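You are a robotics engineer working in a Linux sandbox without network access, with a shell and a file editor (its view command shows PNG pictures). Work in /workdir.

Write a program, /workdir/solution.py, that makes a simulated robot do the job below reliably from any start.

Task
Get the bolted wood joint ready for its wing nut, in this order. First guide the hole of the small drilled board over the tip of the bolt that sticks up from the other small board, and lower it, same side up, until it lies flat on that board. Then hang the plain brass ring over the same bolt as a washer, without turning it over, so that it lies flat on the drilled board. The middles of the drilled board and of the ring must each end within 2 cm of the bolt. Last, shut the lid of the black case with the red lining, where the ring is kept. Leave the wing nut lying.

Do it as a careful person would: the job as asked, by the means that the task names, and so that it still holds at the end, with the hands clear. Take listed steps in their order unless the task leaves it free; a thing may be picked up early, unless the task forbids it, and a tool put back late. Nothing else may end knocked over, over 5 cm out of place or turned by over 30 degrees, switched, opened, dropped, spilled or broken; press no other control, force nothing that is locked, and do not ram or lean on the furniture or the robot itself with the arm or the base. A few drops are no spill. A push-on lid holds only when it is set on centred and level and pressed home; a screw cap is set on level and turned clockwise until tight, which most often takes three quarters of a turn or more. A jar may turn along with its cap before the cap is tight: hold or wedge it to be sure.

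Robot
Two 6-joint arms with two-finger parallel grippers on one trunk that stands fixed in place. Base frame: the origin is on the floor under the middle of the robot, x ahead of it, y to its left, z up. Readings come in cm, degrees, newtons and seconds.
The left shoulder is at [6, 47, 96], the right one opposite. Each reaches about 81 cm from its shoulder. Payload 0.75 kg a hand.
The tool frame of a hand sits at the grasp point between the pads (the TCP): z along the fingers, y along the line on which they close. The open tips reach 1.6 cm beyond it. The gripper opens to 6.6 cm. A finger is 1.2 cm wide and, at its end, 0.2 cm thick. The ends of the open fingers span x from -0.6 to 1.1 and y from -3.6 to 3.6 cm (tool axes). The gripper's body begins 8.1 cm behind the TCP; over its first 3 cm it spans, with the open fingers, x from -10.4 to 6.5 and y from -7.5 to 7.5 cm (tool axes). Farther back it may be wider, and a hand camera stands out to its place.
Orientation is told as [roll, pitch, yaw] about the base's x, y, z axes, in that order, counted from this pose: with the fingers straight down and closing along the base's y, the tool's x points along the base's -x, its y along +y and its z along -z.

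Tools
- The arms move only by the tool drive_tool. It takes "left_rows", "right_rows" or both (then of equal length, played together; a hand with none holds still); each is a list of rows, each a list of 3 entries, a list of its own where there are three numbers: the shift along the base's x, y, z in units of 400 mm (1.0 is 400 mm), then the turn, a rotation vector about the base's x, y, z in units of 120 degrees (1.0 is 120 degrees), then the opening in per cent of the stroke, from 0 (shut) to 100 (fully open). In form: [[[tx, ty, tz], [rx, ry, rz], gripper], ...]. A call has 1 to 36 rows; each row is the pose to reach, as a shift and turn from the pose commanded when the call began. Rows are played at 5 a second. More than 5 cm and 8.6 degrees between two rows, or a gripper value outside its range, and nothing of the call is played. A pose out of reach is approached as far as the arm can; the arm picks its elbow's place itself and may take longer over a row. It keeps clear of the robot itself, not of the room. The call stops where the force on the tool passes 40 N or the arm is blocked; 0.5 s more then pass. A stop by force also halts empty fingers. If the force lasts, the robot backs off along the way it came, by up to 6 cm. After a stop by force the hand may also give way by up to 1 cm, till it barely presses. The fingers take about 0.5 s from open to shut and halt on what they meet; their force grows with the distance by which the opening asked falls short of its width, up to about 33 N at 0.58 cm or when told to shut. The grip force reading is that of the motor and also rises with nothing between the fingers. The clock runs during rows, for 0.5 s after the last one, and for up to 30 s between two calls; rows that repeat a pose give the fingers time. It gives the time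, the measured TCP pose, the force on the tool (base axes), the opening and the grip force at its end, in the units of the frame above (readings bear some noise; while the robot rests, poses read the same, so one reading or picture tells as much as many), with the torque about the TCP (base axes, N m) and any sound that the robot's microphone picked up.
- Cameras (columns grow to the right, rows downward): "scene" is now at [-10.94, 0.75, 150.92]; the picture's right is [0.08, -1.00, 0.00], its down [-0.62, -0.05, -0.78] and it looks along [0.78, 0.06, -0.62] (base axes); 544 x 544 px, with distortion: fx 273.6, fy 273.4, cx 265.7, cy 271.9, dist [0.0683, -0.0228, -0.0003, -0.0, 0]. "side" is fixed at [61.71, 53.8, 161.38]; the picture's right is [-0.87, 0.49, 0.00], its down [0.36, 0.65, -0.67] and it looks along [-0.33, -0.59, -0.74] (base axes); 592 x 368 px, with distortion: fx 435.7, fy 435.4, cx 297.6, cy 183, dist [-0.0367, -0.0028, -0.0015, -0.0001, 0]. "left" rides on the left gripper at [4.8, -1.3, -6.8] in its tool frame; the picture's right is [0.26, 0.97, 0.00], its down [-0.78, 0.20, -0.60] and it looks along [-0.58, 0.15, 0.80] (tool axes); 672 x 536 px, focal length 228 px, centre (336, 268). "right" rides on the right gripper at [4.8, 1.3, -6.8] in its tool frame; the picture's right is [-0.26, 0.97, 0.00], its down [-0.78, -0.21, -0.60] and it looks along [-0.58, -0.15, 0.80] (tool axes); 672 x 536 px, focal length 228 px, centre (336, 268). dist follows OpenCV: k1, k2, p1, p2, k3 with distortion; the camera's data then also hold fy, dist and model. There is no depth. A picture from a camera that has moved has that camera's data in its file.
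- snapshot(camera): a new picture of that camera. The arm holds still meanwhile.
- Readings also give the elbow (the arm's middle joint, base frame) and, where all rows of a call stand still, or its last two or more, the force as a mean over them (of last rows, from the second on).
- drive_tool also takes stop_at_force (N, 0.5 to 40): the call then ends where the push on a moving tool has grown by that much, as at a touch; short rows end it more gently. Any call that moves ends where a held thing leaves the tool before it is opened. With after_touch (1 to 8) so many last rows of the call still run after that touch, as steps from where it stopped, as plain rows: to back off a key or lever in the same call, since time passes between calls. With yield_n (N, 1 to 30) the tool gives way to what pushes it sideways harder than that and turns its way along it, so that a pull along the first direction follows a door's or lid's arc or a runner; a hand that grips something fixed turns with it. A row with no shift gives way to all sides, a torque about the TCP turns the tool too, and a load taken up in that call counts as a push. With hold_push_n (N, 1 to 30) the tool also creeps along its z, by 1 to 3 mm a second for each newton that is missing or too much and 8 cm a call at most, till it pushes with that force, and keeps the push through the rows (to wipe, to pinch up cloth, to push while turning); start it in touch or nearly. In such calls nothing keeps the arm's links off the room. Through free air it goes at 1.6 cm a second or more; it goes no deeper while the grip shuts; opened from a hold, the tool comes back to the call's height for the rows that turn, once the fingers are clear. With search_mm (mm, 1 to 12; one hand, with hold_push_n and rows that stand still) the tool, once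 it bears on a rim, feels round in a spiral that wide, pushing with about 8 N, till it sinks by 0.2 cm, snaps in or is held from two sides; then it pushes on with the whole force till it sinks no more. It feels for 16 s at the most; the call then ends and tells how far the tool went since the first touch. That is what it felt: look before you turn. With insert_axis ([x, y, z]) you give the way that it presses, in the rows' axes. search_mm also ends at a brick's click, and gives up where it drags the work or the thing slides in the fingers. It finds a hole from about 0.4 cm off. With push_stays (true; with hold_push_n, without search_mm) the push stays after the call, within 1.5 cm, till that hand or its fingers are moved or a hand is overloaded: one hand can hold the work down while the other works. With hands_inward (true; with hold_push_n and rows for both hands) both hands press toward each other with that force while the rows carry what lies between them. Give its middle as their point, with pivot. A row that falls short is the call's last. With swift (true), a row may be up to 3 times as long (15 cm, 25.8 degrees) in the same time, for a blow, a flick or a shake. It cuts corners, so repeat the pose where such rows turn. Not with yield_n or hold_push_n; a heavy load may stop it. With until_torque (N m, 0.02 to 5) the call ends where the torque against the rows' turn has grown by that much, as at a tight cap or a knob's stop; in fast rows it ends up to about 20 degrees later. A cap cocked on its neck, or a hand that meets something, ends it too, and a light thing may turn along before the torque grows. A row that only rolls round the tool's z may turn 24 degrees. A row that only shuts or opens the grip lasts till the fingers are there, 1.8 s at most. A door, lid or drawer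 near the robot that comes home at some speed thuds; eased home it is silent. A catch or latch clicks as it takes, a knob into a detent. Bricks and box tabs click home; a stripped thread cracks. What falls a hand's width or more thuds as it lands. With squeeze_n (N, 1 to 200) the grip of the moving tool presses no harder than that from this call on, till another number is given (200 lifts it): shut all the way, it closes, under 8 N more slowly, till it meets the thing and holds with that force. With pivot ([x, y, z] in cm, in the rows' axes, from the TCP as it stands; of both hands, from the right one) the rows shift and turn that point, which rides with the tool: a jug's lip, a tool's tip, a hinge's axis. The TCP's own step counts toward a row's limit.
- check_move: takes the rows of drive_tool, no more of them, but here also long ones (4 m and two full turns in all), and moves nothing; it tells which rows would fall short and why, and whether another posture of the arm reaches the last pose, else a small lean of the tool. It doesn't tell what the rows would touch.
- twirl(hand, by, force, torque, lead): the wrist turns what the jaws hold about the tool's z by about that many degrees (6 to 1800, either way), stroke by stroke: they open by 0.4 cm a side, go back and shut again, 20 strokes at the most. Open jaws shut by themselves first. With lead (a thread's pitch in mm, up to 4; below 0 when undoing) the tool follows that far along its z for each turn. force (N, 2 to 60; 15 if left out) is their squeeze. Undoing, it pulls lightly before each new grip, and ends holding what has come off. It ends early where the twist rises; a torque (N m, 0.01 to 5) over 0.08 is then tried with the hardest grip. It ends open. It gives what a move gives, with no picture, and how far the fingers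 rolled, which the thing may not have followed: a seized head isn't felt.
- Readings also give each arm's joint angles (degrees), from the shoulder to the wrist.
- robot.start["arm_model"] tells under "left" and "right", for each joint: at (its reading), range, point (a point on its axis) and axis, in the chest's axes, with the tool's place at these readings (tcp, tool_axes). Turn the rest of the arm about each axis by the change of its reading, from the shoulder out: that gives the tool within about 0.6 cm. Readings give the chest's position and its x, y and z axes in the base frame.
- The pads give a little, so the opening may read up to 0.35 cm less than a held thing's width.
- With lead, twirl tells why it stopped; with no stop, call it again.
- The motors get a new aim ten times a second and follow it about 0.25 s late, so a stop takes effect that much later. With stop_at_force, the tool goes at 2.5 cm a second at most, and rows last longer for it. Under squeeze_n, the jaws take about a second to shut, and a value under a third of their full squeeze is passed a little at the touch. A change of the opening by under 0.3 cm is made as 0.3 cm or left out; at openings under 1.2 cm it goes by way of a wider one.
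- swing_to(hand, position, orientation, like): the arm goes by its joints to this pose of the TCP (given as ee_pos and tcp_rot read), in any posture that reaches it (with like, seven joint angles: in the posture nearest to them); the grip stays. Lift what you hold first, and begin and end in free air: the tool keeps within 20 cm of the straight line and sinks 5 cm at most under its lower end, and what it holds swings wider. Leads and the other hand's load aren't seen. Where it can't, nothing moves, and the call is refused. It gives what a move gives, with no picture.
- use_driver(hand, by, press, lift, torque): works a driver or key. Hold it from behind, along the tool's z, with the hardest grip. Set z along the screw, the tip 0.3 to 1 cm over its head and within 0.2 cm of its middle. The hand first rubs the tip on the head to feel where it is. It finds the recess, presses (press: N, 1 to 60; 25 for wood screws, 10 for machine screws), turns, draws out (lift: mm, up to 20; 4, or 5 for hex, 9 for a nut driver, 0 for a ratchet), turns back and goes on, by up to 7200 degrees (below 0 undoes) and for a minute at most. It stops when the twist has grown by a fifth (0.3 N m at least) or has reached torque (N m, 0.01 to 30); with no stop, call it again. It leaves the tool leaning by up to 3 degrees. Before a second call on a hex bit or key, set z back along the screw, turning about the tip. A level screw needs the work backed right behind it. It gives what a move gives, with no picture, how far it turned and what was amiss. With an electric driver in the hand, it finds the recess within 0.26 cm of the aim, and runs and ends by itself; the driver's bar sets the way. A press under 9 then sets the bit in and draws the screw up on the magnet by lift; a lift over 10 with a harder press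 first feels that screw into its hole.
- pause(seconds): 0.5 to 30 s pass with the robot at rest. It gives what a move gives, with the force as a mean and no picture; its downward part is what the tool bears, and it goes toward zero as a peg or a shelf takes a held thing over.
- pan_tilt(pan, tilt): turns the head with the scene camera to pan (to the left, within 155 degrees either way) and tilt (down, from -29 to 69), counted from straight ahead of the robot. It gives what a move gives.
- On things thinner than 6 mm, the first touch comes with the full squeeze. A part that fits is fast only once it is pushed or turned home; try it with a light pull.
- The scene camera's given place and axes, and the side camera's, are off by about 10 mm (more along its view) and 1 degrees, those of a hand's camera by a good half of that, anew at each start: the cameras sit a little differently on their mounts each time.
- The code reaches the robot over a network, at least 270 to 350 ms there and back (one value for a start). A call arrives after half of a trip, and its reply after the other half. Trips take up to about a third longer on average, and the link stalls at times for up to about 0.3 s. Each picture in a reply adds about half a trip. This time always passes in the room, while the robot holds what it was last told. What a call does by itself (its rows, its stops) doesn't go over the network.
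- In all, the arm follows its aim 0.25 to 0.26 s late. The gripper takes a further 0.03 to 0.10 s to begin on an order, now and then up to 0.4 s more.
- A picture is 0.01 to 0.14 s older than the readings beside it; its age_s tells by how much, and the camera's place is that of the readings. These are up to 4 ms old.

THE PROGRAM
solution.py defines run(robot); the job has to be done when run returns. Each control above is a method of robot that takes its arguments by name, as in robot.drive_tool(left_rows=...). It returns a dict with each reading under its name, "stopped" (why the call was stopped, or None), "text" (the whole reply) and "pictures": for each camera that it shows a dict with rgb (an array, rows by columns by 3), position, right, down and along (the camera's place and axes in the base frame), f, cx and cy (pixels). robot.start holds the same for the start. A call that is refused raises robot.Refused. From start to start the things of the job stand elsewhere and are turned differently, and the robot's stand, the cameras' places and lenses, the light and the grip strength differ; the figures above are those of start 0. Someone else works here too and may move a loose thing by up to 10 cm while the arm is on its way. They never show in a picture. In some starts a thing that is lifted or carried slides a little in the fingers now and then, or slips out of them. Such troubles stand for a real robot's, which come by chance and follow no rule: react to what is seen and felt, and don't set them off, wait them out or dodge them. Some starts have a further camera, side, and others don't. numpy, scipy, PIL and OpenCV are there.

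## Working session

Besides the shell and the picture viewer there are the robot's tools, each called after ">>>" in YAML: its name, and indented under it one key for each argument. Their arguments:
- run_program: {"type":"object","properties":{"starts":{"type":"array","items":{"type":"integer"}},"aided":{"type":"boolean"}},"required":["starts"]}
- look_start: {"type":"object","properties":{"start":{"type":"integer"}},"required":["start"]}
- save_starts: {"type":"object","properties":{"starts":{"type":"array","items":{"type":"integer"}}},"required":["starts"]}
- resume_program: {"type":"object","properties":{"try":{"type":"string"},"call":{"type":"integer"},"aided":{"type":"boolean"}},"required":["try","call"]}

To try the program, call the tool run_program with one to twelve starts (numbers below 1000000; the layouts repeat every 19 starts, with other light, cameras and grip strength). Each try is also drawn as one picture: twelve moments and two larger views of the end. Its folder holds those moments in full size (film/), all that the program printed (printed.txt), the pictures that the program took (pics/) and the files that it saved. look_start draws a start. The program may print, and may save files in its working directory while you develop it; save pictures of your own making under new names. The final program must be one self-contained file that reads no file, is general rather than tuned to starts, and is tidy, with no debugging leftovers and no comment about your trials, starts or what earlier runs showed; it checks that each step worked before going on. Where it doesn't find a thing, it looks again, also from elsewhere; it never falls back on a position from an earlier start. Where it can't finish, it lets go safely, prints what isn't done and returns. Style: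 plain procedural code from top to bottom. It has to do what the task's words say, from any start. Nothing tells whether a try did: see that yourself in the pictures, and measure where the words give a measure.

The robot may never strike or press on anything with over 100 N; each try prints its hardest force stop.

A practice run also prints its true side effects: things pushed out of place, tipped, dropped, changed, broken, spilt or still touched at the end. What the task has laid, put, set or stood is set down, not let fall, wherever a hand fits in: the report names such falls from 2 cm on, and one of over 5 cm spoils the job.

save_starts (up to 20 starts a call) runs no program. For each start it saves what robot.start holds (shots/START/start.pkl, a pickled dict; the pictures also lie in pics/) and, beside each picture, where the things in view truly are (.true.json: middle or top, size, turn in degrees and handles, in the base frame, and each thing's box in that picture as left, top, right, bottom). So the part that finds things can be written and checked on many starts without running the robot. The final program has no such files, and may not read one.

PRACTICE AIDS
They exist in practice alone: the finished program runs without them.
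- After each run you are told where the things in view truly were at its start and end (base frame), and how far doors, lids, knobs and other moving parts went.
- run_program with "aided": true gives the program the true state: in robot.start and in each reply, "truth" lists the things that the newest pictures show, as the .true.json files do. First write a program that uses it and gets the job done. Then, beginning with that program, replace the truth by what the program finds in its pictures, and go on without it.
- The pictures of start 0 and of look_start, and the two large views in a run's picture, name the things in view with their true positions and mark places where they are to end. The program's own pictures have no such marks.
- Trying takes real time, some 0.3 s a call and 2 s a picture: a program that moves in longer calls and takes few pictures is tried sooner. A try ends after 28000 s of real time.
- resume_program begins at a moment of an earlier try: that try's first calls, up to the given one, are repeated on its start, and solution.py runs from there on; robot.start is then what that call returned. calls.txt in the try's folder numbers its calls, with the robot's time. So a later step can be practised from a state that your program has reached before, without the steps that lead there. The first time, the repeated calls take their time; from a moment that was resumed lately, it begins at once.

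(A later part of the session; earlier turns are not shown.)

```bash
cd /workdir && sed -n 800,1160p solution.py
```

```text
    view = look(arm)
    board = fit_board(view, attached(arm.held, view.hand), DRILLED_LENGTH, [1, 0.1, 1, 0.1, 3, 0.1], hole=True)
    if agreement(board) > 0.55:
        arm.held = relative(board, view.hand)
    board = attached(arm.held, view.hand)
    corners = np.array([[a * DRILLED_LENGTH / 2, b * BOARD_WIDTH / 2, 0] for a in (-1, 1) for b in (-1, 1)])
    hide(view, board.at + corners @ board.axes.T)
    return view


def take_board(arm, board, bolted):
    """Grasps the drilled board across its middle, the camera over the hole; gives its pose with the grain of its top."""
    def grasp(board):
        least = least_heading(arm, board.at)
        heading = max(least, (bearing(board.axes[:, 0]) - least + 25) % 180 + least - 25)
        lean = min(lean_for(arm, [board.at, bolted.at]), 40)
        ahead = np.clip((attitude(0, lean, 180) @ arm.lens.at)[0], -0.6, 0.9)
        return attached(pose(-ahead * level(heading), attitude(heading, lean, 180)), pose(board.at, turn(slant(board))))

    def follow(view, last):
        found = see_drilled(arm, view, last) or see_propped(arm, view, last)
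        if found is not None:
            grains.append(grain_of(view, found))
            return found
        hole, contrast = find_mark(view, last.at, 0)
        return last if grains and contrast > 1 and length(hole - last.at) < 0.4 else None

    grains = []
    arm.grip = 100 * (BOARD_WIDTH + 1) / STROKE
    board = close_in(arm, board, grasp, follow, (11, 5, 2.2, 0))
    if length(slant(board)) < 1 and board.at[2] < arm.bench + 1.55 * BOARD_THICKNESS:
        arm.bench = board.at[2] - BOARD_THICKNESS
    take(arm, board, BOARD_WIDTH)
    taken = attached(arm.held, look_past_board(arm).hand)
    taken.grains = grains
    return taken


def turn_over(arm, home):
    """Lays the board where it first lay, lifts it lightly by its far end till it hangs, stands it up and lays it over."""
    heading = bearing(home.axes[:, 0])
    carry(arm, home.at + 8 * UP, heading)
    set_down(arm, home.at, heading)
    end, foot = home.at + 4.8 * level(heading), home.at + 6.8 * level(heading) - BOARD_THICKNESS * UP
    R = attitude(heading, lean_for(arm, [end]), 180)
    travel(arm, end + 4 * UP, R)
    travel(arm, end, R, step=0.6)
    take(arm, home, BOARD_WIDTH, squeeze=3)
    rise(arm, foot[2] + 14.5, step=1.0)
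    travel(arm, foot + 14.5 * UP, attitude(heading, 80, 180))
    for angle in (0, 15, 35, 60, 79):
        spoke = turn(-angle * level(heading + 90)) @ UP
        go(arm, foot + 11.4 * spoke, attitude(heading, 25 + 55 * spoke[2], 180), step=0.8, rest=1)
        check_hold(arm)
    release(arm)


def clear_heading(arm, view, bolted):
    """The heading, within reach, at which the held board has most room beyond the bolt."""
    least = least_heading(arm, bolted.at)
    above = np.r_[bolted.at[:2], arm.p[2]]
    clutter = (~view.wood | (view.gold > 0.12)) * view.open
    spots = np.array([[a, b, 0] for a in np.arange(4, 8.6, 0.25) for b in np.arange(-3.75, 3.8, 0.25)])

    def crowding(heading):
        covered = np.nan_to_num(sample(clutter, project(view, bolted.at + spots @ turn(UP * heading).T)))
        short = length(above - within_reach(arm, above, turn(UP * heading) @ arm.held.axes.T))
        return covered.mean() + 0.001 * abs(heading - least - 15) + short

    return min(least + np.arange(0, 90, 5), key=crowding)


def sight_from_side(arm, thing, see, look_past, height):
    """Finds a board again from beside it, where the held thing does not hide it; gives it and the view."""
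    for shift in ([-2, 13, 0], [-2, 13, 0], [-7, 13, 2], [-7, 7, 7], [-2, 17, 7], [-2, 13, 0]):
        spot = np.r_[thing.at[:2], height] + shift
        carry(arm, spot, max(-10, least_heading(arm, spot)))
        view = look_past(arm)
        found = see(arm, view, thing)
        if found is not None and length(found.at - thing.at) < 3:
            return found, view
        thing = found or thing
    raise Trouble("the bolt was lost from sight")


def hover(arm, tip, gap, heading):
    """Holds the hole this far over the tip's supposed place; gives the tip as seen through it and how far off it is."""
    carry(arm, tip + (BOARD_THICKNESS + gap) * UP, heading, step=2.0 if gap > 1.2 else 0.5)
    view = look_past_board(arm)
    board = attached(arm.held, view.hand)
    mouth = board.at - BOARD_THICKNESS * board.axes[:, 2]
    aside = find_tip(view, board, max(mouth[2] - tip[2], 0))
    return (None, np.inf) if aside is None else (np.r_[(mouth + aside)[:2], tip[2]], length(aside))


def spot_tip(arm, guess, heading):
    """Peers through the hole at and round the tip's supposed place; gives its true place, or None."""
    sight = turn(UP * heading) @ relative(arm.lens, arm.held).at
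    middle = guess + sight * [1, 1, 0] * (BOARD_THICKNESS / 2 + 2.0) / sight[2]
    for shift in [0 * UP] + [0.8 * level(heading + angle) for angle in (90, 180, 270, 0)]:
        tip, _ = hover(arm, middle + shift, 2.0, heading)
        if tip is not None:
            return tip
    return None


def thread(arm, guess, heading):
    """Lines the hole up with the bolt's tip on the way down and sinks it on; gives the tip's place, or None."""
    for _ in range(12):
        tip = spot_tip(arm, guess, heading)
        if tip is None:
            return None
        for gap in (1.1, 0.85, 0.65, 0.5):
            guess = tip
            tip, off = hover(arm, guess, gap, heading)
            if tip is None or off < 0.15:
                break
        if off < 0.15 and all(sink(arm, tip + (BOARD_THICKNESS - depth) * UP, heading, 0.25) < 0.45 for depth in (0.7, 1.5)):
            return tip
    raise Trouble("the hole did not go over the bolt")


def mount_board(arm, scene):
    """Puts the drilled board over the bolt."""
    scene.bolted = scene.bolted or search(arm, lambda view: see_bolted(arm, view), "the board with the bolt")
    scene.drilled = scene.drilled or search(arm, lambda view: see_drilled(arm, view), "the drilled board")
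    taken = take_board(arm, scene.drilled, scene.bolted)
    scene.home = scene.home or taken
    top = arm.bench + BOARD_THICKNESS
    height = top + BOLT_HEIGHT + BOARD_THICKNESS + 2.1
    rise(arm, height)
    if not same_face(scene.home.grains, taken.grains):
        turn_over(arm, scene.home)
        raise Trouble("the drilled board had fallen on its other face")
    for _ in range(4):
        last, scene.bolted = scene.bolted, None
        scene.bolted, view = sight_from_side(arm, last, see_bolted, look_past_board, height)
        heading = clear_heading(arm, view, scene.bolted)
        tip = thread(arm, np.r_[scene.bolted.mark[:2], top + BOLT_HEIGHT], heading)
        if tip is not None:
            scene.joint = pose(np.r_[tip[:2], top + BOARD_THICKNESS], turn(UP * heading))
            return set_down(arm, scene.joint.at, heading)
        rise(arm, height)
    raise Trouble("the bolt did not show through the hole")


def step_back(arm, joint, swing, back):
    """Takes the empty hand to where it sees the joint and its bolt at a slant."""
    heading = least_heading(arm, joint.at) + swing
    travel(arm, joint.at - back * level(heading) + 9 * UP, attitude(heading, LEAN, 180))


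def check_board(arm, scene):
    """Finds the drilled board and checks from close by that it lies on the other one with the bolt through it."""
    def see_anywhere(view):
        return see_drilled(arm, view) or see_joint(arm, view, scene.joint) or see_propped(arm, view)

    scene.drilled = None
    for standpoint in STANDPOINTS:
        if scene.joint is not None:
            step_back(arm, scene.joint, *standpoint)
        board = search(arm, see_anywhere, "the drilled board")
        if not board.bolt:
            scene.drilled = board
            break
        scene.joint = board
        if length(board.at - arm.p) < 14:
            return
    raise Trouble("the drilled board is not on the bolt")


# ---------------------------------------------------------------- the ring

def sight_case(arm):
    """Finds the open case and leaves the hand over its near corner; gives the case and the view."""
    height = arm.bench + CASE_HEIGHT
    rise(arm, arm.bench + 18)
    red = search(arm, lambda view: lining_seen(view, height), "the case")
    for back, up in ((13, 13), (13, 13), (17, 15), (11, 17)):
        spot = red - back * level(least_heading(arm, red) + 4) + up * UP
        aim = spot + 7 * level(least_heading(arm, red))
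        R = attitude(least_heading(arm, aim), lean_for(arm, [aim]), 180)
        travel(arm, within_reach(arm, spot, R), R)
        view = look(arm)
        case = find_case(view, height)
        if case is not None:
            return case, view
        again = lining_seen(view, height)
        red = red if again is None else again
    raise Trouble("the case was not found")


def take_ring(arm, ring, joint, swing):
    """Grasps the ring across its outside with the fingertips, the hand swung this far round it."""
    def grasp(ring):
        heading = least_heading(arm, ring.at) + swing
        R = attitude(heading, lean_for(arm, [ring.at, joint.at]), 180)
        return pose(ring.at - 0.18 * level(heading) - 0.5 * UP - R @ finger_corners(0, 0, 0)[2], R)

    ring = close_in(arm, ring, grasp, lambda view, last: find_ring(view, [last.at[2]], last), (4.5, 1.8, 0))
    take(arm, pose(ring.at, np.eye(3)), 2 * RING_RADIUS)


def look_past_ring(arm):
    """Looks, follows the ring's slides in the fingers and masks it."""
    view = look(arm)
    ring = fit_ring(view, attached(arm.held, view.hand), [1, 0.1, 1, 0.1, 3, 0.01])
    if ring.match[0] > 0.6:
        arm.held.at = relative(ring, view.hand).at
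    hide(view, attached(arm.held, view.hand).at + circle(RING_RADIUS, 0, 16)[:, 0])
    return view


def sight_joint(arm, joint):
    """Finds the joint again with the ring in hand: by its outline from above, or else by its bolt from the side."""
    carry(arm, joint.at + 4.5 * UP, least_heading(arm, joint.at) + 5)
    found = fit_board(look_past_ring(arm), joint, DRILLED_LENGTH)
    if agreement(found) > 0.6:
        return found
    return sight_from_side(arm, joint, see_joint, look_past_ring, joint.at[2] + 6)[0]


def hang_ring(arm, scene):
    """Takes the ring, a fallen one from another side each time, and lays it round the bolt."""
    scene.case, view = sight_case(arm)
    ring, swing = find_ring(view, [scene.case.at[2] + RING_THICKNESS / 2]), 0
    if ring is None:
        ring = search(arm, lambda view: find_ring(view, arm.bench + RING_THICKNESS / 2 + np.array([0, 1.9, 3.8, 5])), "the ring")
        swing, scene.swing = scene.swing, (scene.swing + 25) % 75
    take_ring(arm, ring, scene.joint, swing)
    rise(arm, max(arm.p[2] + 3, arm.bench + 9), step=0.8)
    scene.joint = sight_joint(arm, scene.joint)
    heading = least_heading(arm, scene.joint.at) + 5
    carry(arm, scene.joint.at + 4 * UP, heading)
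    set_down(arm, scene.joint.at + RING_THICKNESS / 2 * UP, heading)


def check_ring(arm, scene):
    """Checks that the ring lies flat on the drilled board, round the bolt."""
    place = pose(scene.joint.at + RING_THICKNESS / 2 * UP, np.eye(3))
    for standpoint in STANDPOINTS:
        step_back(arm, scene.joint, *standpoint)
        ring = find_ring(look(arm), [place.at[2]], place)
        if ring is not None and length((ring.at - place.at)[:2]) < RING_BORE and abs(ring.at[2] - place.at[2]) < 0.9:
            return
    raise Trouble("the ring is not round the bolt")


# ---------------------------------------------------------------- the lid

def watch_case(arm, case):
    """Takes the hand to the side of the case, out of the other hand's way, and looks at it."""
    rise(arm, arm.bench + 18)
    travel(arm, np.r_[case.at[:2] + [-8, 30], arm.bench + 20], attitude(-28, 45, 180))
    return look(arm)


def on_lid(case, angle, along, out):
    """A point of the lid, opened by this angle: so far along from the hinge and so far out from its rim."""
    back = level(bearing(case.axes[:, 1] * np.sign(case.axes[:, 1] @ case.at)))
    aside = np.cross(UP, back)
    return case.at + LID_LENGTH / 2 * back + aside + turn(aside * angle) @ (out * UP - along * back)


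def turn_to_lid(arm, case):
    """Takes the hand high in front of the case, its fingers set to close across the lid; gives the tool's axes."""
    hinge = on_lid(case, 0, 0, 0)
    back = hinge - on_lid(case, 0, 1, 0)
    down = attitude(bearing(hinge + 8 * back - arm.shoulder), 33)[:, 2]
    far = np.cross(down, np.cross(UP, back))
    far /= length(far)
    R = np.c_[np.cross(down, far), -far, down]
    rise(arm, hinge[2] + 20)
    travel(arm, hinge - 20 * back + 4 * np.cross(UP, back) + 27 * UP, R)
    return R


def sight_rim(arm, case):
    """Finds the case with this hand's own camera, and from its level rim how the hand is really turned."""
    heading = bearing(turn_to_lid(arm, case)[:, 2]) - 5
    for along, out in ((17.5, 15), (20, 18), (15, 19)):
        travel(arm, on_lid(case, 0, along, out), attitude(heading, 33, 180))
        picture, found = snapshot(arm), case
        for _ in range(2):
            found = found and find_case(make_view(arm, picture), case.at[2], found)
            if found is not None:
                arm.skew = turn(-slant(found)) @ arm.skew
        if found is not None:
            return pose(np.r_[found.at[:2], (found.at[2] + case.at[2]) / 2], turn(UP * bearing(found.axes[:, 0])))
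    raise Trouble("the case was not found")


def straddle_lid(arm, case, R):
    """Sinks the open fingers over the lid's edge, and tries farther or nearer where one of them lands on it."""
    back = on_lid(case, 0, 0, 0) - on_lid(case, 0, 1, 0)
    start = on_lid(case, LID_OPEN, LID_LENGTH, LID_DEPTH) + 2 * back - 2 * UP - 1.6 * R[:, 2] + STROKE / 2 * R[:, 1]
    for shift in (0, 1.5, -1.5, 3):
        travel(arm, start + shift * back + 6 * UP, R)
        go(arm, start + shift * back, R, step=0.6, rest=1)
        if arm.p[2] < start[2] + 1.2:
            return pose(case.at + shift * back, case.axes)
        rise(arm, start[2] + 6)
    raise Trouble("the fingers did not go over the lid")


def ease_down(arm, case, R):
    """Tips the lid with the far finger and lets it down on the near one."""
    back, down, far = on_lid(case, 0, 0, 0) - on_lid(case, 0, 1, 0), R[:, 2], -R[:, 1]
    for angle in (95, 82, 70):
        go(arm, on_lid(case, angle, LID_LENGTH, LID_DEPTH) + 1.2 * down - STROKE / 2 * far, R, step=1.0)
    for angle in (45, 30, 15):
        go(arm, on_lid(case, angle, LID_LENGTH, 0) + 0.4 * down + STROKE / 2 * far, R, step=1.0)
    go(arm, arm.p - 3.5 * back - 0.5 * UP, R, step=0.4)
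    travel(arm, arm.p + 4 * UP, R)


def press_home(arm, case):
    """Presses on the lid's front with shut fingers, harder and harder, till its catch clicks."""
    arm.grip = 0
    R = attitude(bearing(case.at - arm.shoulder), 10)
    travel(arm, on_lid(case, 0, LID_LENGTH - 1.8, LID_DEPTH + 2.5) - 1.6 * R[:, 2], R)
    for shift in [1.5] + [0.6] * 18:
        if "click" in arm.heard or not push(arm, -shift * UP):
            break
    push(arm, 14 * UP, 12)


def shut_lid(arm, scene):
    """Shuts the lid with this hand while the left one watches."""
    view = watch_case(scene.left, scene.case)
    if not scene.lowered or stands_open(view, scene.case):
        arm.grip = 100
        scene.case = sight_rim(arm, scene.case)
        R = turn_to_lid(arm, scene.case)
        scene.case = straddle_lid(arm, scene.case, R)
        ease_down(arm, scene.case, R)
        scene.lowered = True
        if stands_open(look(scene.left), scene.case):
            raise Trouble("the lid did not come down")
    press_home(arm, scene.case)


def check_lid(arm, scene):
    """Checks that the catch has clicked and that no lining shows."""
    if "click" not in arm.heard or stands_open(look(scene.left), scene.case):
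        raise Trouble("the lid is not shut")


def run(robot):
    left, right = make_arm(robot, "left"), make_arm(robot, "right")
    scene = SimpleNamespace(left=left, right=right, drilled=None, home=None, bolted=None, joint=None, case=None,
                            swing=0, lowered=False)
    steps = [("putting the drilled board on the bolt", mount_board, check_board, left),
             ("hanging the ring on the bolt", hang_ring, check_ring, left),
             ("shutting the lid", shut_lid, check_lid, right)]
    if works(set_up, left, scene):
        while steps and achieve(*steps[0][1:], scene):
            steps.pop(0)
    if steps:
        print("Not done:", ", ".join(step[0] for step in steps))
```

>>> run_program:
  starts: [79,80,81,82,83,84,85,86,87,88,89,90]

```text
start 79: the program ran to its end; ended at 198 s after 125 calls; force stops 0; side effects: none; picture: runs/032_start79/film.png
truly, at the start (base frame, cm): drilled board middle [37.3, 19.0, 80.9], turned -90.0 degrees; board with bolt middle [39.6, 4.6, 83.1], turned -95.0 degrees; brass ring middle [37.9, -15.3, 85.4], turned -90.0 degrees; red-lined case lid middle [52.7, -20.4, 92.2], turned to 104.0 degrees (shut 0.0, open 104.0); cleaner spray trigger middle [41.7, -35.1, 102.6], turned to -0.0 degrees (shut 0.0, open 22.0); weed control spray trigger middle [50.9, -34.5, 102.6], turned to -0.0 degrees (shut 0.0, open 22.0); cleaner spray bottle middle [39.3, -37.8, 93.5], turned -132.0 degrees; weed control spray bottle middle [48.5, -37.2, 93.5], turned -132.0 degrees; buffing pad middle [37.9, -15.3, 82.9], turned -90.0 degrees; coiled black cable middle [43.8, -23.4, 81.6]; red-lined case middle [42.0, -19.8, 82.5], turned -93.0 degrees; glue bottle cap middle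 [30.8, -53.3, 91.1], turned -150.0 degrees; glue bottle middle [30.8, -53.3, 86.2], turned -150.0 degrees; putty tin middle [41.3, -58.5, 90.8], turned -150.0 degrees; smoked plastic case lid middle [69.9, -17.2, 104.3], turned to -0.0 degrees (shut 0.0, open 100.0); steel rod middle [45.3, -61.2, 97.2], turned 2.0 degrees
truly, at the end (base frame, cm): drilled board middle [39.8, 4.9, 82.8], turned -114.0 degrees; board with bolt middle [39.7, 4.8, 83.1], turned -95.0 degrees; brass ring middle [40.0, 4.7, 84.2], turned -74.0 degrees; red-lined case lid middle [41.9, -19.8, 86.2], turned to -0.0 degrees (shut 0.0, open 104.0); buffing pad middle [37.8, -15.4, 82.9], turned -90.0 degrees; cleaner spray trigger middle [41.7, -35.1, 102.6], turned to -0.0 degrees (shut 0.0, open 22.0); red-lined case middle [41.9, -19.8, 82.5], turned -93.0 degrees; coiled black cable middle [43.7, -23.5, 81.6]; weed control spray trigger middle [50.9, -34.5, 102.6], turned to -0.0 degrees (shut 0.0, open 22.0); cleaner spray bottle middle [39.3, -37.8, 93.5], turned -132.0 degrees; weed control spray bottle middle [48.5, -37.2, 93.5], turned -132.0 degrees; small screwdriver middle [52.7, 26.2, 82.0], turned -2.0 degrees; wing nut middle [57.0, 8.0, 81.0], turned -90.0 degrees; pliers handle middle [48.7, 28.6, 80.4], turned to 0.0 degrees (shut 0.0, open 30.0); pliers middle [48.5, 30.5, 80.4], turned -12.0 degrees; bent chrome tube middle [57.7, 25.3, 81.1], turned -106.0 degrees
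truly, parts that move: red-lined case lid turns from 0 (shut) to 104 (open) degrees: 104 at the start, -0 to 104 on the way, -0 at the end; cleaner spray trigger turns from 0 (shut) to 22 (open) degrees: -0 at the start, -0 to -0 on the way, -0 at the end; weed control spray trigger turns from 0 (shut) to 22 (open) degrees: -0 at the start, -0 to -0 on the way, -0 at the end; smoked plastic case lid turns from 0 (shut) to 100 (open) degrees: -0 at the start, -0 to -0 on the way, -0 at the end; pliers handle turns from 0 (shut) to 30 (open) degrees: 0 at the start, 0 to 0 on the way, 0 at the end; parts organiser lid turns from 0 (shut) to 92 (open) degrees: -0 at the start, -0 to -0 on the way, -0 at the end; clear storage box lid turns from 0 (shut) to 100 (open) degrees: -0 at the start, -0 to -0 on the way, -0 at the end

start 80: the program ran to its end; ended at 171 s after 100 calls; force stops 0; side effects: none; picture: runs/032_start80/film.png
truly, at the start (base frame, cm): drilled board middle [41.4, 21.0, 80.9], turned -90.0 degrees; board with bolt middle [39.1, 6.2, 83.1], turned -84.0 degrees; brass ring middle [37.9, -15.3, 85.4], turned -90.0 degrees; red-lined case lid middle [52.7, -20.4, 92.2], turned to 104.0 degrees (shut 0.0, open 104.0); cleaner spray trigger middle [41.7, -35.1, 102.6], turned to -0.0 degrees (shut 0.0, open 22.0); weed control spray trigger middle [50.9, -34.5, 102.6], turned to -0.0 degrees (shut 0.0, open 22.0); cleaner spray bottle middle [39.3, -37.8, 93.5], turned -132.0 degrees; buffing pad middle [37.9, -15.3, 82.9], turned -90.0 degrees; red-lined case middle [42.0, -19.8, 82.5], turned -93.0 degrees; coiled black cable middle [43.8, -23.4, 81.6]; weed control spray bottle middle [48.5, -37.2, 93.5], turned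 -132.0 degrees; glue bottle cap middle [30.8, -53.3, 91.1], turned -150.0 degrees; wing nut middle [57.0, 8.0, 81.0], turned -90.0 degrees; smoked plastic case lid middle [69.9, -17.1, 104.3], turned to -0.0 degrees (shut 0.0, open 100.0); glue bottle middle [30.8, -53.3, 86.2], turned -150.0 degrees; small screwdriver middle [52.7, 26.2, 82.0], turned -2.0 degrees
truly, at the end (base frame, cm): drilled board middle [39.3, 6.1, 82.8], turned -114.0 degrees; board with bolt middle [39.2, 6.1, 83.1], turned -84.0 degrees; brass ring middle [39.4, 6.0, 84.2], turned -72.0 degrees; red-lined case lid middle [42.0, -19.8, 86.2], turned to -0.0 degrees (shut 0.0, open 104.0); buffing pad middle [37.8, -15.4, 82.9], turned -89.0 degrees; cleaner spray trigger middle [41.7, -35.1, 102.6], turned to -0.0 degrees (shut 0.0, open 22.0); red-lined case middle [42.0, -19.8, 82.5], turned -93.0 degrees; coiled black cable middle [43.8, -23.5, 81.6]; weed control spray trigger middle [50.9, -34.5, 102.6], turned to -0.0 degrees (shut 0.0, open 22.0); cleaner spray bottle middle [39.3, -37.8, 93.5], turned -132.0 degrees; weed control spray bottle middle [48.5, -37.2, 93.5], turned -132.0 degrees; small screwdriver middle [52.7, 26.2, 82.0], turned -2.0 degrees; wing nut middle [57.0, 8.0, 81.0], turned -90.0 degrees; pliers handle middle [48.7, 28.6, 80.4], turned to 0.0 degrees (shut 0.0, open 30.0); pliers middle [48.5, 30.5, 80.4], turned -12.0 degrees; smoked plastic case middle [70.0, -17.1, 101.0], turned -90.0 degrees
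truly, parts that move: red-lined case lid turns from 0 (shut) to 104 (open) degrees: 104 at the start, -0 to 104 on the way, -0 at the end; cleaner spray trigger turns from 0 (shut) to 22 (open) degrees: -0 at the start, -0 to -0 on the way, -0 at the end; weed control spray trigger turns from 0 (shut) to 22 (open) degrees: -0 at the start, -0 to -0 on the way, -0 at the end; smoked plastic case lid turns from 0 (shut) to 100 (open) degrees: -0 at the start, -0 to -0 on the way, -0 at the end; pliers handle turns from 0 (shut) to 30 (open) degrees: 0 at the start, 0 to 0 on the way, 0 at the end; oilstone box lid turns from 0 (shut) to 108 (open) degrees: 108 at the start, 108 to 108 on the way, 108 at the end; parts organiser lid turns from 0 (shut) to 92 (open) degrees: -0 at the start, -0 to -0 on the way, -0 at the end; clear storage box lid turns from 0 (shut) to 100 (open) degrees: -0 at the start, -0 to -0 on the way, -0 at the end

start 81: the program ran to its end; ended at 204 s after 114 calls; force stops 0; side effects: none; picture: runs/032_start81/film.png
truly, at the start (base frame, cm): drilled board middle [35.3, 15.3, 80.9], turned -90.0 degrees; board with bolt middle [34.0, -1.9, 83.1], turned 5.0 degrees; brass ring middle [32.9, -15.3, 85.4], turned -90.0 degrees; red-lined case lid middle [47.7, -20.4, 92.2], turned to 104.0 degrees (shut 0.0, open 104.0); cleaner spray trigger middle [36.7, -35.1, 102.6], turned to -0.0 degrees (shut 0.0, open 22.0); weed control spray trigger middle [45.9, -34.5, 102.6], turned to -0.0 degrees (shut 0.0, open 22.0); cleaner spray bottle middle [34.3, -37.8, 93.5], turned -132.0 degrees; weed control spray bottle middle [43.5, -37.2, 93.5], turned -132.0 degrees; coiled black cable middle [38.8, -23.4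, 81.6]; glue bottle cap middle [26.1, -53.3, 91.1], turned -152.0 degrees; red-lined case middle [37.0, -19.8, 82.5], turned -93.0 degrees; buffing pad middle [32.9, -15.3, 82.9], turned -90.0 degrees; steel rod middle [40.4, -61.2, 97.2], turned 2.0 degrees; putty tin middle [36.5, -58.5, 90.8], turned -150.0 degrees; smoked plastic case lid middle [64.9, -17.2, 104.3], turned to -0.0 degrees (shut 0.0, open 100.0); glue bottle middle [26.1, -53.3, 86.2], turned -152.0 degrees
truly, at the end (base frame, cm): drilled board middle [34.0, -1.9, 82.8], turned -110.0 degrees; board with bolt middle [34.0, -1.9, 83.1], turned 5.0 degrees; brass ring middle [34.0, -1.9, 84.2], turned -77.0 degrees; red-lined case lid middle [37.4, -19.8, 86.2], turned to -0.0 degrees (shut 0.0, open 104.0); cleaner spray trigger middle [36.7, -35.1, 102.6], turned to -0.0 degrees (shut 0.0, open 22.0); buffing pad middle [33.1, -15.7, 82.9], turned -82.0 degrees; red-lined case middle [37.4, -19.8, 82.5], turned -94.0 degrees; coiled black cable middle [39.1, -23.4, 81.6]; weed control spray trigger middle [45.9, -34.5, 102.6], turned to -0.0 degrees (shut 0.0, open 22.0); cleaner spray bottle middle [34.3, -37.8, 93.5], turned -132.0 degrees; weed control spray bottle middle [43.5, -37.2, 93.5], turned -132.0 degrees; small screwdriver middle [47.7, 26.2, 82.0], turned -2.0 degrees; wing nut middle [52.0, 8.0, 81.0], turned -90.0 degrees; pliers handle middle [43.7, 28.6, 80.4], turned to 0.0 degrees (shut 0.0, open 30.0); pliers middle [43.5, 30.5, 80.4], turned -12.0 degrees; smoked plastic case middle [65.0, -17.2, 101.0], turned -90.0 degrees
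truly, parts that move: red-lined case lid turns from 0 (shut) to 104 (open) degrees: 104 at the start, -0 to 104 on the way, -0 at the end; cleaner spray trigger turns from 0 (shut) to 22 (open) degrees: -0 at the start, -0 to -0 on the way, -0 at the end; weed control spray trigger turns from 0 (shut) to 22 (open) degrees: -0 at the start, -0 to -0 on the way, -0 at the end; smoked plastic case lid turns from 0 (shut) to 100 (open) degrees: -0 at the start, -0 to -0 on the way, -0 at the end; pliers handle turns from 0 (shut) to 30 (open) degrees: 0 at the start, 0 to 0 on the way, 0 at the end; oilstone box lid turns from 0 (shut) to 108 (open) degrees: 108 at the start, 108 to 108 on the way, 108 at the end; parts organiser lid turns from 0 (shut) to 92 (open) degrees: -0 at the start, -0 to -0 on the way, -0 at the end; clear storage box lid turns from 0 (shut) to 100 (open) degrees: -0 at the start, -0 to -0 on the way, -0 at the end

start 82: the program ran to its end; ended at 168 s after 95 calls; force stops 0; side effects: none; picture: runs/032_start82/film.png
truly, at the start (base frame, cm): drilled board middle [39.9, 20.4, 80.9], turned -90.0 degrees; board with bolt middle [44.6, 5.7, 83.1], turned -80.0 degrees; brass ring middle [37.9, -15.3, 85.4], turned -90.0 degrees; red-lined case lid middle [52.7, -20.4, 92.2], turned to 104.0 degrees (shut 0.0, open 104.0); cleaner spray trigger middle [41.7, -35.1, 102.6], turned to -0.0 degrees (shut 0.0, open 22.0); weed control spray trigger middle [50.9, -34.5, 102.6], turned to -0.0 degrees (shut 0.0, open 22.0); buffing pad middle [37.9, -15.3, 82.9], turned -90.0 degrees; cleaner spray bottle middle [39.3, -37.8, 93.5], turned -132.0 degrees; red-lined case middle [42.0, -19.8, 82.5], turned -93.0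 degrees; coiled black cable middle [43.8, -23.4, 81.6]; weed control spray bottle middle [48.5, -37.2, 93.5], turned -132.0 degrees; smoked plastic case lid middle [69.9, -17.1, 104.3], turned to -0.0 degrees (shut 0.0, open 100.0); small screwdriver middle [52.7, 26.2, 82.0], turned -2.0 degrees; glue bottle cap middle [30.8, -53.3, 91.1], turned -150.0 degrees; wing nut middle [57.0, 8.0, 81.0], turned -90.0 degrees; smoked plastic case middle [70.0, -17.1, 101.0], turned -90.0 degrees
truly, at the end (base frame, cm): drilled board middle [44.9, 5.5, 82.8], turned -111.0 degrees; board with bolt middle [44.9, 5.6, 83.1], turned -80.0 degrees; brass ring middle [45.2, 5.3, 84.2], turned -74.0 degrees; red-lined case lid middle [42.1, -20.0, 86.2], turned to -0.0 degrees (shut 0.0, open 104.0); buffing pad middle [38.0, -15.5, 82.9], turned -89.0 degrees; cleaner spray trigger middle [41.7, -35.1, 102.6], turned to -0.0 degrees (shut 0.0, open 22.0); red-lined case middle [42.1, -20.0, 82.5], turned -92.0 degrees; coiled black cable middle [44.0, -23.6, 81.6]; weed control spray trigger middle [50.9, -34.5, 102.6], turned to -0.0 degrees (shut 0.0, open 22.0); cleaner spray bottle middle [39.3, -37.8, 93.5], turned -132.0 degrees; weed control spray bottle middle [48.5, -37.2, 93.5], turned -132.0 degrees; small screwdriver middle [52.7, 26.2, 82.0], turned -2.0 degrees; wing nut middle [57.0, 8.0, 81.0], turned -90.0 degrees; pliers handle middle [48.7, 28.6, 80.4], turned to 0.0 degrees (shut 0.0, open 30.0); pliers middle [48.5, 30.5, 80.4], turned -12.0 degrees; bent chrome tube middle [57.6, 25.3, 81.1], turned -106.0 degrees
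truly, parts that move: red-lined case lid turns from 0 (shut) to 104 (open) degrees: 104 at the start, -0 to 104 on the way, -0 at the end; cleaner spray trigger turns from 0 (shut) to 22 (open) degrees: -0 at the start, -0 to -0 on the way, -0 at the end; weed control spray trigger turns from 0 (shut) to 22 (open) degrees: -0 at the start, -0 to -0 on the way, -0 at the end; smoked plastic case lid turns from 0 (shut) to 100 (open) degrees: -0 at the start, -0 to -0 on the way, -0 at the end; pliers handle turns from 0 (shut) to 30 (open) degrees: 0 at the start, 0 to 0 on the way, 0 at the end; parts organiser lid turns from 0 (shut) to 92 (open) degrees: -0 at the start, -0 to -0 on the way, -0 at the end; clear storage box lid turns from 0 (shut) to 100 (open) degrees: -0 at the start, -0 to -0 on the way, -0 at the end

start 83: the program ran to its end; ended at 171 s after 95 calls; force stops 0; side effects: none; picture: runs/032_start83/film.png
truly, at the start (base frame, cm): drilled board middle [39.6, 23.1, 80.9], turned -90.0 degrees; board with bolt middle [44.6, 13.0, 83.1], turned -173.0 degrees; brass ring middle [37.9, -10.3, 85.4], turned -90.0 degrees; red-lined case lid middle [52.7, -15.4, 92.2], turned to 104.0 degrees (shut 0.0, open 104.0); cleaner spray trigger middle [41.7, -30.1, 102.6], turned to -0.0 degrees (shut 0.0, open 22.0); weed control spray trigger middle [50.9, -29.5, 102.6], turned to -0.0 degrees (shut 0.0, open 22.0); cleaner spray bottle middle [39.3, -32.8, 93.5], turned -132.0 degrees; buffing pad middle [37.9, -10.3, 82.9], turned -90.0 degrees; weed control spray bottle middle [48.5, -32.2, 93.5], turned -132.0 degrees; red-lined case middle [42.0, -14.8, 82.5], turned -93.0 degrees; coiled black cable middle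 [43.8, -18.4, 81.6]; glue bottle cap middle [30.8, -48.3, 91.1], turned -150.0 degrees; glue bottle middle [30.8, -48.3, 86.2], turned -150.0 degrees; smoked plastic case lid middle [69.9, -12.1, 104.3], turned to -0.0 degrees (shut 0.0, open 100.0); smoked plastic case middle [70.0, -12.1, 101.0], turned -90.0 degrees; wing nut middle [57.0, 13.0, 81.0], turned -90.0 degrees
truly, at the end (base frame, cm): drilled board middle [44.7, 12.8, 82.8], turned -105.0 degrees; board with bolt middle [44.7, 12.9, 83.1], turned -173.0 degrees; brass ring middle [45.2, 12.8, 84.2], turned -66.0 degrees; red-lined case lid middle [42.3, -14.8, 86.2], turned to -0.0 degrees (shut 0.0, open 104.0); buffing pad middle [38.2, -10.3, 82.9], turned -90.0 degrees; cleaner spray trigger middle [41.7, -30.1, 102.6], turned to -0.0 degrees (shut 0.0, open 22.0); red-lined case middle [42.3, -14.8, 82.5], turned -93.0 degrees; coiled black cable middle [44.1, -18.5, 81.6]; cleaner spray bottle middle [39.3, -32.8, 93.5], turned -132.0 degrees; weed control spray trigger middle [50.9, -29.5, 102.6], turned to -0.0 degrees (shut 0.0, open 22.0); weed control spray bottle middle [48.5, -32.2, 93.5], turned -132.0 degrees; small screwdriver middle [52.7, 31.2, 82.0], turned -2.0 degrees; wing nut middle [57.0, 13.0, 81.0], turned -90.0 degrees; pliers handle middle [48.7, 33.6, 80.4], turned to 0.0 degrees (shut 0.0, open 30.0); pliers middle [48.5, 35.5, 80.4], turned -12.0 degrees; bent chrome tube middle [57.6, 30.3, 81.1], turned -106.0 degrees
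truly, parts that move: red-lined case lid turns from 0 (shut) to 104 (open) degrees: 104 at the start, -0 to 104 on the way, -0 at the end; cleaner spray trigger turns from 0 (shut) to 22 (open) degrees: -0 at the start, -0 to -0 on the way, -0 at the end; weed control spray trigger turns from 0 (shut) to 22 (open) degrees: -0 at the start, -0 to -0 on the way, -0 at the end; smoked plastic case lid turns from 0 (shut) to 100 (open) degrees: -0 at the start, -0 to -0 on the way, -0 at the end; pliers handle turns from 0 (shut) to 30 (open) degrees: 0 at the start, 0 to 0 on the way, 0 at the end; parts organiser lid turns from 0 (shut) to 92 (open) degrees: -0 at the start, -0 to -0 on the way, -0 at the end; clear storage box lid turns from 0 (shut) to 100 (open) degrees: -0 at the start, -0 to -0 on the way, -0 at the end

start 84: the program ran to its end; ended at 189 s after 108 calls; force stops 0; side effects: none; picture: runs/032_start84/film.png
truly, at the start (base frame, cm): drilled board middle [43.4, 14.2, 80.9], turned -90.0 degrees; board with bolt middle [47.1, 2.7, 83.1], turned 162.0 degrees; brass ring middle [42.9, -10.3, 85.4], turned -90.0 degrees; red-lined case lid middle [57.7, -15.4, 92.2], turned to 104.0 degrees (shut 0.0, open 104.0); cleaner spray trigger middle [46.7, -30.1, 102.6], turned to -0.0 degrees (shut 0.0, open 22.0); buffing pad middle [42.9, -10.3, 82.9], turned -90.0 degrees; cleaner spray bottle middle [44.3, -32.8, 93.5], turned -132.0 degrees; weed control spray trigger middle [55.9, -29.5, 102.6], turned to -0.0 degrees (shut 0.0, open 22.0); red-lined case middle [47.0, -14.8, 82.5], turned -93.0 degrees; coiled black cable middle [48.8, -18.4, 81.6]; weed control spray bottle middle [53.5, -32.2, 93.5], turned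 -132.0 degrees; glue bottle cap middle [35.8, -48.3, 91.1], turned -150.0 degrees; glue bottle middle [35.8, -48.3, 86.2], turned -150.0 degrees
truly, at the end (base frame, cm): drilled board middle [47.1, 2.6, 82.8], turned -105.0 degrees; board with bolt middle [47.1, 2.7, 83.1], turned 162.0 degrees; brass ring middle [47.3, 2.8, 84.2], turned -76.0 degrees; red-lined case lid middle [47.0, -14.8, 86.2], turned to -0.0 degrees (shut 0.0, open 104.0); buffing pad middle [43.2, -10.1, 82.9], turned -90.0 degrees; cleaner spray trigger middle [46.7, -30.1, 102.6], turned to -0.0 degrees (shut 0.0, open 22.0); red-lined case middle [47.1, -14.8, 82.5], turned -93.0 degrees; coiled black cable middle [48.9, -18.4, 81.6]; cleaner spray bottle middle [44.3, -32.8, 93.5], turned -132.0 degrees; weed control spray trigger middle [55.9, -29.5, 102.6], turned to -0.0 degrees (shut 0.0, open 22.0); weed control spray bottle middle [53.5, -32.2, 93.5], turned -132.0 degrees; small screwdriver middle [57.7, 31.2, 82.0], turned -2.0 degrees; wing nut middle [62.0, 13.0, 81.0], turned -90.0 degrees; pliers handle middle [53.7, 33.6, 80.4], turned to 0.0 degrees (shut 0.0, open 30.0); pliers middle [53.5, 35.5, 80.4], turned -12.0 degrees; bent chrome tube middle [62.7, 30.3, 81.1], turned -106.0 degrees
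truly, parts that move: red-lined case lid turns from 0 (shut) to 104 (open) degrees: 104 at the start, -0 to 104 on the way, -0 at the end; cleaner spray trigger turns from 0 (shut) to 22 (open) degrees: -0 at the start, -0 to -0 on the way, -0 at the end; weed control spray trigger turns from 0 (shut) to 22 (open) degrees: -0 at the start, -0 to -0 on the way, -0 at the end; pliers handle turns from 0 (shut) to 30 (open) degrees: 0 at the start, 0 to 0 on the way, 0 at the end; oilstone box lid turns from 0 (shut) to 108 (open) degrees: 108 at the start, 108 to 108 on the way, 108 at the end; parts organiser lid turns from 0 (shut) to 92 (open) degrees: -0 at the start, -0 to -0 on the way, -0 at the end; smoked plastic case lid turns from 0 (shut) to 100 (open) degrees: -0 at the start, -0 to -0 on the way, -0 at the end; clear storage box lid turns from 0 (shut) to 100 (open) degrees: -0 at the start, -0 to -0 on the way, -0 at the end
mount_board: the hand could not close in
check_board: the drilled board is not on the bolt

start 85: the program ran to its end; ended at 193 s after 109 calls; force stops 0; side effects: none; picture: runs/032_start85/film.png
truly, at the start (base frame, cm): drilled board middle [55.5, 15.3, 80.9], turned -90.0 degrees; board with bolt middle [46.2, 0.6, 83.1], turned 58.0 degrees; brass ring middle [42.9, -15.3, 85.4], turned -90.0 degrees; red-lined case lid middle [57.7, -20.4, 92.2], turned to 104.0 degrees (shut 0.0, open 104.0); cleaner spray trigger middle [46.7, -35.1, 102.6], turned to -0.0 degrees (shut 0.0, open 22.0); hand drill crank middle [48.6, 59.2, 84.9], turned to 0.0 degrees (shut 0.0, open 360.0); right case latch middle [41.1, 84.4, 87.2], turned to 140.0 degrees (shut 0.0, open 140.0); hand drill chuck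 middle [45.8, 63.5, 81.7], turned to 0.0 degrees (shut 0.0, open 360.0); flaring tool middle [51.9, 69.7, 82.5], turned 97.0 degrees; buffing pad middle [42.9, -15.3, 82.9], turned -90.0 degrees; cleaner spray bottle middle [44.3, -37.8, 93.5], turned -132.0 degrees; weed control spray trigger middle [55.9, -34.5, 102.6], turned to -0.0 degrees (shut 0.0, open 22.0); hand drill middle [48.1, 50.6, 81.8], turned 100.0 degrees; drill cord middle [47.0, 78.5, 79.4]; red-lined case middle [47.0, -19.8, 82.5], turned -93.0 degrees; coiled black cable middle [48.8, -23.4, 81.6]
truly, at the end (base frame, cm): drilled board middle [46.1, 0.5, 82.8], turned -113.0 degrees; board with bolt middle [46.1, 0.6, 83.1], turned 58.0 degrees; brass ring middle [45.9, 0.6, 84.2], turned -76.0 degrees; red-lined case lid middle [46.9, -19.9, 86.2], turned to -0.0 degrees (shut 0.0, open 104.0); buffing pad middle [42.8, -15.5, 82.9], turned -90.0 degrees; cleaner spray trigger middle [46.7, -35.1, 102.6], turned to -0.0 degrees (shut 0.0, open 22.0); red-lined case middle [47.0, -19.9, 82.5], turned -92.0 degrees; coiled black cable middle [48.8, -23.5, 81.6]; cleaner spray bottle middle [44.3, -37.8, 93.5], turned -132.0 degrees; weed control spray trigger middle [55.9, -34.5, 102.6], turned to -0.0 degrees (shut 0.0, open 22.0); weed control spray bottle middle [53.5, -37.2, 93.5], turned -132.0 degrees; small screwdriver middle [57.7, 26.2, 82.0], turned -2.0 degrees; wing nut middle [62.0, 8.0, 81.0], turned -90.0 degrees; pliers handle middle [53.7, 28.6, 80.4], turned to 0.0 degrees (shut 0.0, open 30.0); pliers middle [53.5, 30.5, 80.4], turned -12.0 degrees; bent chrome tube middle [62.7, 25.3, 81.1], turned -106.0 degrees
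truly, parts that move: red-lined case lid turns from 0 (shut) to 104 (open) degrees: 104 at the start, -0 to 104 on the way, -0 at the end; cleaner spray trigger turns from 0 (shut) to 22 (open) degrees: -0 at the start, -0 to -0 on the way, -0 at the end; hand drill crank turns from 0 (shut) to 360 (open) degrees: 0 at the start, 0 to 0 on the way, 0 at the end; right case latch turns from 0 (shut) to 140 (open) degrees: 140 at the start, 140 to 140 on the way, 140 at the end; hand drill chuck turns from 0 (shut) to 360 (open) degrees: 0 at the start, 0 to 0 on the way, 0 at the end; weed control spray trigger turns from 0 (shut) to 22 (open) degrees: -0 at the start, -0 to -0 on the way, -0 at the end; pliers handle turns from 0 (shut) to 30 (open) degrees: 0 at the start, 0 to 0 on the way, 0 at the end; oilstone box lid turns from 0 (shut) to 108 (open) degrees: 108 at the start, 108 to 108 on the way, 108 at the end
mount_board: the hand could not close in
check_board: the drilled board is not on the bolt

start 86: the program ran to its end; ended at 167 s after 90 calls; force stops 0; side effects: none; picture: runs/032_start86/film.png
truly, at the start (base frame, cm): drilled board middle [44.2, 18.6, 80.9], turned -90.0 degrees; board with bolt middle [47.0, 3.2, 83.1], turned -7.0 degrees; brass ring middle [42.9, -15.3, 85.4], turned -90.0 degrees; red-lined case lid middle [57.7, -20.4, 92.2], turned to 104.0 degrees (shut 0.0, open 104.0); cleaner spray trigger middle [46.7, -35.1, 102.6], turned to -0.0 degrees (shut 0.0, open 22.0); buffing pad middle [42.9, -15.3, 82.9], turned -90.0 degrees; weed control spray trigger middle [55.9, -34.5, 102.6], turned to -0.0 degrees (shut 0.0, open 22.0); cleaner spray bottle middle [44.3, -37.8, 93.5], turned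 -132.0 degrees; red-lined case middle [47.0, -19.8, 82.5], turned -93.0 degrees; coiled black cable middle [48.8, -23.4, 81.6]; weed control spray bottle middle [53.5, -37.2, 93.5], turned -132.0 degrees; glue bottle cap middle [35.8, -53.3, 91.1], turned -150.0 degrees; small screwdriver middle [57.7, 26.2, 82.0], turned -2.0 degrees; smoked plastic case lid middle [74.9, -17.1, 104.3], turned to -0.0 degrees (shut 0.0, open 100.0); glue bottle middle [35.8, -53.3, 86.2], turned -150.0 degrees; pliers handle middle [53.7, 28.6, 80.4], turned to 0.0 degrees (shut 0.0, open 30.0)
truly, at the end (base frame, cm): drilled board middle [47.0, 3.2, 82.8], turned -110.0 degrees; board with bolt middle [47.0, 3.2, 83.1], turned -7.0 degrees; brass ring middle [47.3, 3.1, 84.2], turned -72.0 degrees; red-lined case lid middle [47.0, -19.8, 86.2], turned to -0.0 degrees (shut 0.0, open 104.0); buffing pad middle [43.0, -15.3, 82.9], turned -90.0 degrees; cleaner spray trigger middle [46.7, -35.1, 102.6], turned to -0.0 degrees (shut 0.0, open 22.0); red-lined case middle [47.1, -19.8, 82.5], turned -93.0 degrees; coiled black cable middle [48.9, -23.4, 81.6]; cleaner spray bottle middle [44.3, -37.8, 93.5], turned -132.0 degrees; weed control spray trigger middle [55.9, -34.5, 102.6], turned to -0.0 degrees (shut 0.0, open 22.0); weed control spray bottle middle [53.5, -37.2, 93.5], turned -132.0 degrees; small screwdriver middle [57.7, 26.2, 82.0], turned -2.0 degrees; wing nut middle [62.0, 8.0, 81.0], turned -90.0 degrees; pliers handle middle [53.7, 28.6, 80.4], turned to 0.0 degrees (shut 0.0, open 30.0); pliers middle [53.5, 30.5, 80.4], turned -12.0 degrees; bent chrome tube middle [62.6, 25.3, 81.1], turned -106.0 degrees
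truly, parts that move: red-lined case lid turns from 0 (shut) to 104 (open) degrees: 104 at the start, -0 to 104 on the way, -0 at the end; cleaner spray trigger turns from 0 (shut) to 22 (open) degrees: -0 at the start, -0 to -0 on the way, -0 at the end; weed control spray trigger turns from 0 (shut) to 22 (open) degrees: -0 at the start, -0 to -0 on the way, -0 at the end; smoked plastic case lid turns from 0 (shut) to 100 (open) degrees: -0 at the start, -0 to -0 on the way, -0 at the end; pliers handle turns from 0 (shut) to 30 (open) degrees: 0 at the start, 0 to 0 on the way, 0 at the end; parts organiser lid turns from 0 (shut) to 92 (open) degrees: -0 at the start, -0 to -0 on the way, -0 at the end; clear storage box lid turns from 0 (shut) to 100 (open) degrees: -0 at the start, -0 to -0 on the way, -0 at the end

start 87: the program ran to its end; ended at 175 s after 99 calls; force stops 0; side effects: none; picture: runs/032_start87/film.png
truly, at the start (base frame, cm): drilled board middle [38.6, 25.2, 80.9], turned -90.0 degrees; board with bolt middle [41.0, 10.3, 83.1], turned 103.0 degrees; brass ring middle [37.9, -10.3, 85.4], turned -90.0 degrees; red-lined case lid middle [52.7, -15.4, 92.2], turned to 104.0 degrees (shut 0.0, open 104.0); cleaner spray trigger middle [41.7, -30.1, 102.6], turned to -0.0 degrees (shut 0.0, open 22.0); weed control spray trigger middle [50.9, -29.5, 102.6], turned to -0.0 degrees (shut 0.0, open 22.0); cleaner spray bottle middle [39.3, -32.8, 93.5], turned -132.0 degrees; buffing pad middle [37.9, -10.3, 82.9], turned -90.0 degrees; weed control spray bottle middle [48.5, -32.2, 93.5], turned -132.0 degrees; red-lined case middle [42.0, -14.8, 82.5], turned -93.0 degrees; coiled black cable middle [43.8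, -18.4, 81.6]; glue bottle cap middle [30.8, -48.3, 91.1], turned -150.0 degrees; smoked plastic case lid middle [69.9, -12.1, 104.3], turned to -0.0 degrees (shut 0.0, open 100.0); glue bottle middle [30.8, -48.3, 86.2], turned -150.0 degrees; smoked plastic case middle [70.0, -12.1, 101.0], turned -90.0 degrees; wing nut middle [57.0, 13.0, 81.0], turned -90.0 degrees
truly, at the end (base frame, cm): drilled board middle [41.0, 10.1, 82.8], turned -109.0 degrees; board with bolt middle [40.9, 10.1, 83.1], turned 103.0 degrees; brass ring middle [41.2, 9.7, 84.2], turned -68.0 degrees; red-lined case lid middle [42.0, -14.8, 86.2], turned to -0.0 degrees (shut 0.0, open 104.0); buffing pad middle [37.9, -10.2, 82.9], turned -90.0 degrees; cleaner spray trigger middle [41.7, -30.1, 102.6], turned to -0.0 degrees (shut 0.0, open 22.0); red-lined case middle [42.0, -14.8, 82.5], turned -93.0 degrees; coiled black cable middle [43.8, -18.4, 81.6]; cleaner spray bottle middle [39.3, -32.8, 93.5], turned -132.0 degrees; weed control spray trigger middle [50.9, -29.5, 102.6], turned to -0.0 degrees (shut 0.0, open 22.0); weed control spray bottle middle [48.5, -32.2, 93.5], turned -132.0 degrees; small screwdriver middle [52.7, 31.2, 82.0], turned -2.0 degrees; wing nut middle [57.0, 13.0, 81.0], turned -90.0 degrees; pliers handle middle [48.7, 33.6, 80.4], turned to 0.0 degrees (shut 0.0, open 30.0); pliers middle [48.5, 35.5, 80.4], turned -12.0 degrees; bent chrome tube middle [57.6, 30.3, 81.1], turned -106.0 degrees
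truly, parts that move: red-lined case lid turns from 0 (shut) to 104 (open) degrees: 104 at the start, -0 to 104 on the way, -0 at the end; cleaner spray trigger turns from 0 (shut) to 22 (open) degrees: -0 at the start, -0 to -0 on the way, -0 at the end; weed control spray trigger turns from 0 (shut) to 22 (open) degrees: -0 at the start, -0 to -0 on the way, -0 at the end; smoked plastic case lid turns from 0 (shut) to 100 (open) degrees: -0 at the start, -0 to -0 on the way, -0 at the end; pliers handle turns from 0 (shut) to 30 (open) degrees: 0 at the start, 0 to 0 on the way, 0 at the end; parts organiser lid turns from 0 (shut) to 92 (open) degrees: -0 at the start, -0 to -0 on the way, -0 at the end; clear storage box lid turns from 0 (shut) to 100 (open) degrees: -0 at the start, -0 to -0 on the way, -0 at the end

start 88: the program ran to its end; ended at 287 s after 167 calls; force stops 0; side effects: none; picture: runs/032_start88/film.png
truly, at the start (base frame, cm): drilled board middle [38.7, 23.9, 80.9], turned -90.0 degrees; board with bolt middle [42.4, 7.1, 83.1], turned -72.0 degrees; brass ring middle [37.9, -10.3, 85.4], turned -90.0 degrees; red-lined case lid middle [52.7, -15.4, 92.2], turned to 104.0 degrees (shut 0.0, open 104.0); cleaner spray trigger middle [41.7, -30.1, 102.6], turned to -0.0 degrees (shut 0.0, open 22.0); buffing pad middle [37.9, -10.3, 82.9], turned -90.0 degrees; weed control spray trigger middle [50.9, -29.5, 102.6], turned to -0.0 degrees (shut 0.0, open 22.0); cleaner spray bottle middle [39.3, -32.8, 93.5], turned -132.0 degrees; red-lined case middle [42.0, -14.8, 82.5], turned -93.0 degrees; coiled black cable middle [43.8, -18.4, 81.6]; weed control spray bottle middle [48.5, -32.2, 93.5], turned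 -132.0 degrees; glue bottle cap middle [30.8, -48.3, 91.1], turned -150.0 degrees; wing nut middle [57.0, 13.0, 81.0], turned -90.0 degrees; small screwdriver middle [52.7, 31.2, 82.0], turned -2.0 degrees; 30 mm bolt middle [59.6, 3.0, 80.9], turned -75.0 degrees; pliers handle middle [48.7, 33.6, 80.4], turned to 0.0 degrees (shut 0.0, open 30.0)
truly, at the end (base frame, cm): drilled board middle [43.3, 6.0, 82.8], turned -111.0 degrees; board with bolt middle [43.2, 6.0, 83.1], turned -71.0 degrees; brass ring middle [43.4, 5.9, 84.2], turned -72.0 degrees; red-lined case lid middle [42.0, -14.8, 86.2], turned to -0.0 degrees (shut 0.0, open 104.0); buffing pad middle [38.2, -10.1, 82.9], turned -90.0 degrees; cleaner spray trigger middle [41.7, -30.1, 102.6], turned to -0.0 degrees (shut 0.0, open 22.0); red-lined case middle [42.1, -14.8, 82.5], turned -93.0 degrees; coiled black cable middle [43.9, -18.4, 81.6]; cleaner spray bottle middle [39.3, -32.8, 93.5], turned -132.0 degrees; weed control spray bottle middle [48.5, -32.2, 93.5], turned -132.0 degrees; small screwdriver middle [52.7, 31.2, 82.0], turned -2.0 degrees; 50 mm bolt middle [59.9, -16.6, 80.9], turned -75.0 degrees; wing nut middle [57.0, 13.0, 81.0], turned -90.0 degrees; pliers handle middle [48.7, 33.6, 80.4], turned to 0.0 degrees (shut 0.0, open 30.0); 40 mm bolt middle [59.7, -6.8, 80.9], turned -75.0 degrees; pliers middle [48.5, 35.5, 80.4], turned -12.0 degrees
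truly, parts that move: red-lined case lid turns from 0 (shut) to 104 (open) degrees: 104 at the start, -0 to 104 on the way, -0 at the end; cleaner spray trigger turns from 0 (shut) to 22 (open) degrees: -0 at the start, -0 to -0 on the way, -0 at the end; weed control spray trigger turns from 0 (shut) to 22 (open) degrees: -0 at the start, -0 to -0 on the way, -0 at the end; pliers handle turns from 0 (shut) to 30 (open) degrees: 0 at the start, 0 to 0 on the way, 0 at the end; smoked plastic case lid turns from 0 (shut) to 100 (open) degrees: -0 at the start, -0 to -0 on the way, -0 at the end; clear storage box lid turns from 0 (shut) to 100 (open) degrees: -0 at the start, -0 to -0 on the way, -0 at the end; parts organiser lid turns from 0 (shut) to 92 (open) degrees: -0 at the start, -0 to -0 on the way, -0 at the end
mount_board: the thing slipped out of the fingers
check_board: the drilled board is not on the bolt
mount_board: something is in the hand's way
check_board: the drilled board is not on the bolt
mount_board: something is in the hand's way
check_board: the drilled board is not on the bolt
mount_board: the thing slipped out of the fingers
check_board: the drilled board is not on the bolt

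start 89: the program ran to its end; ended at 225 s after 140 calls; force stops 0; side effects: none; picture: runs/032_start89/film.png
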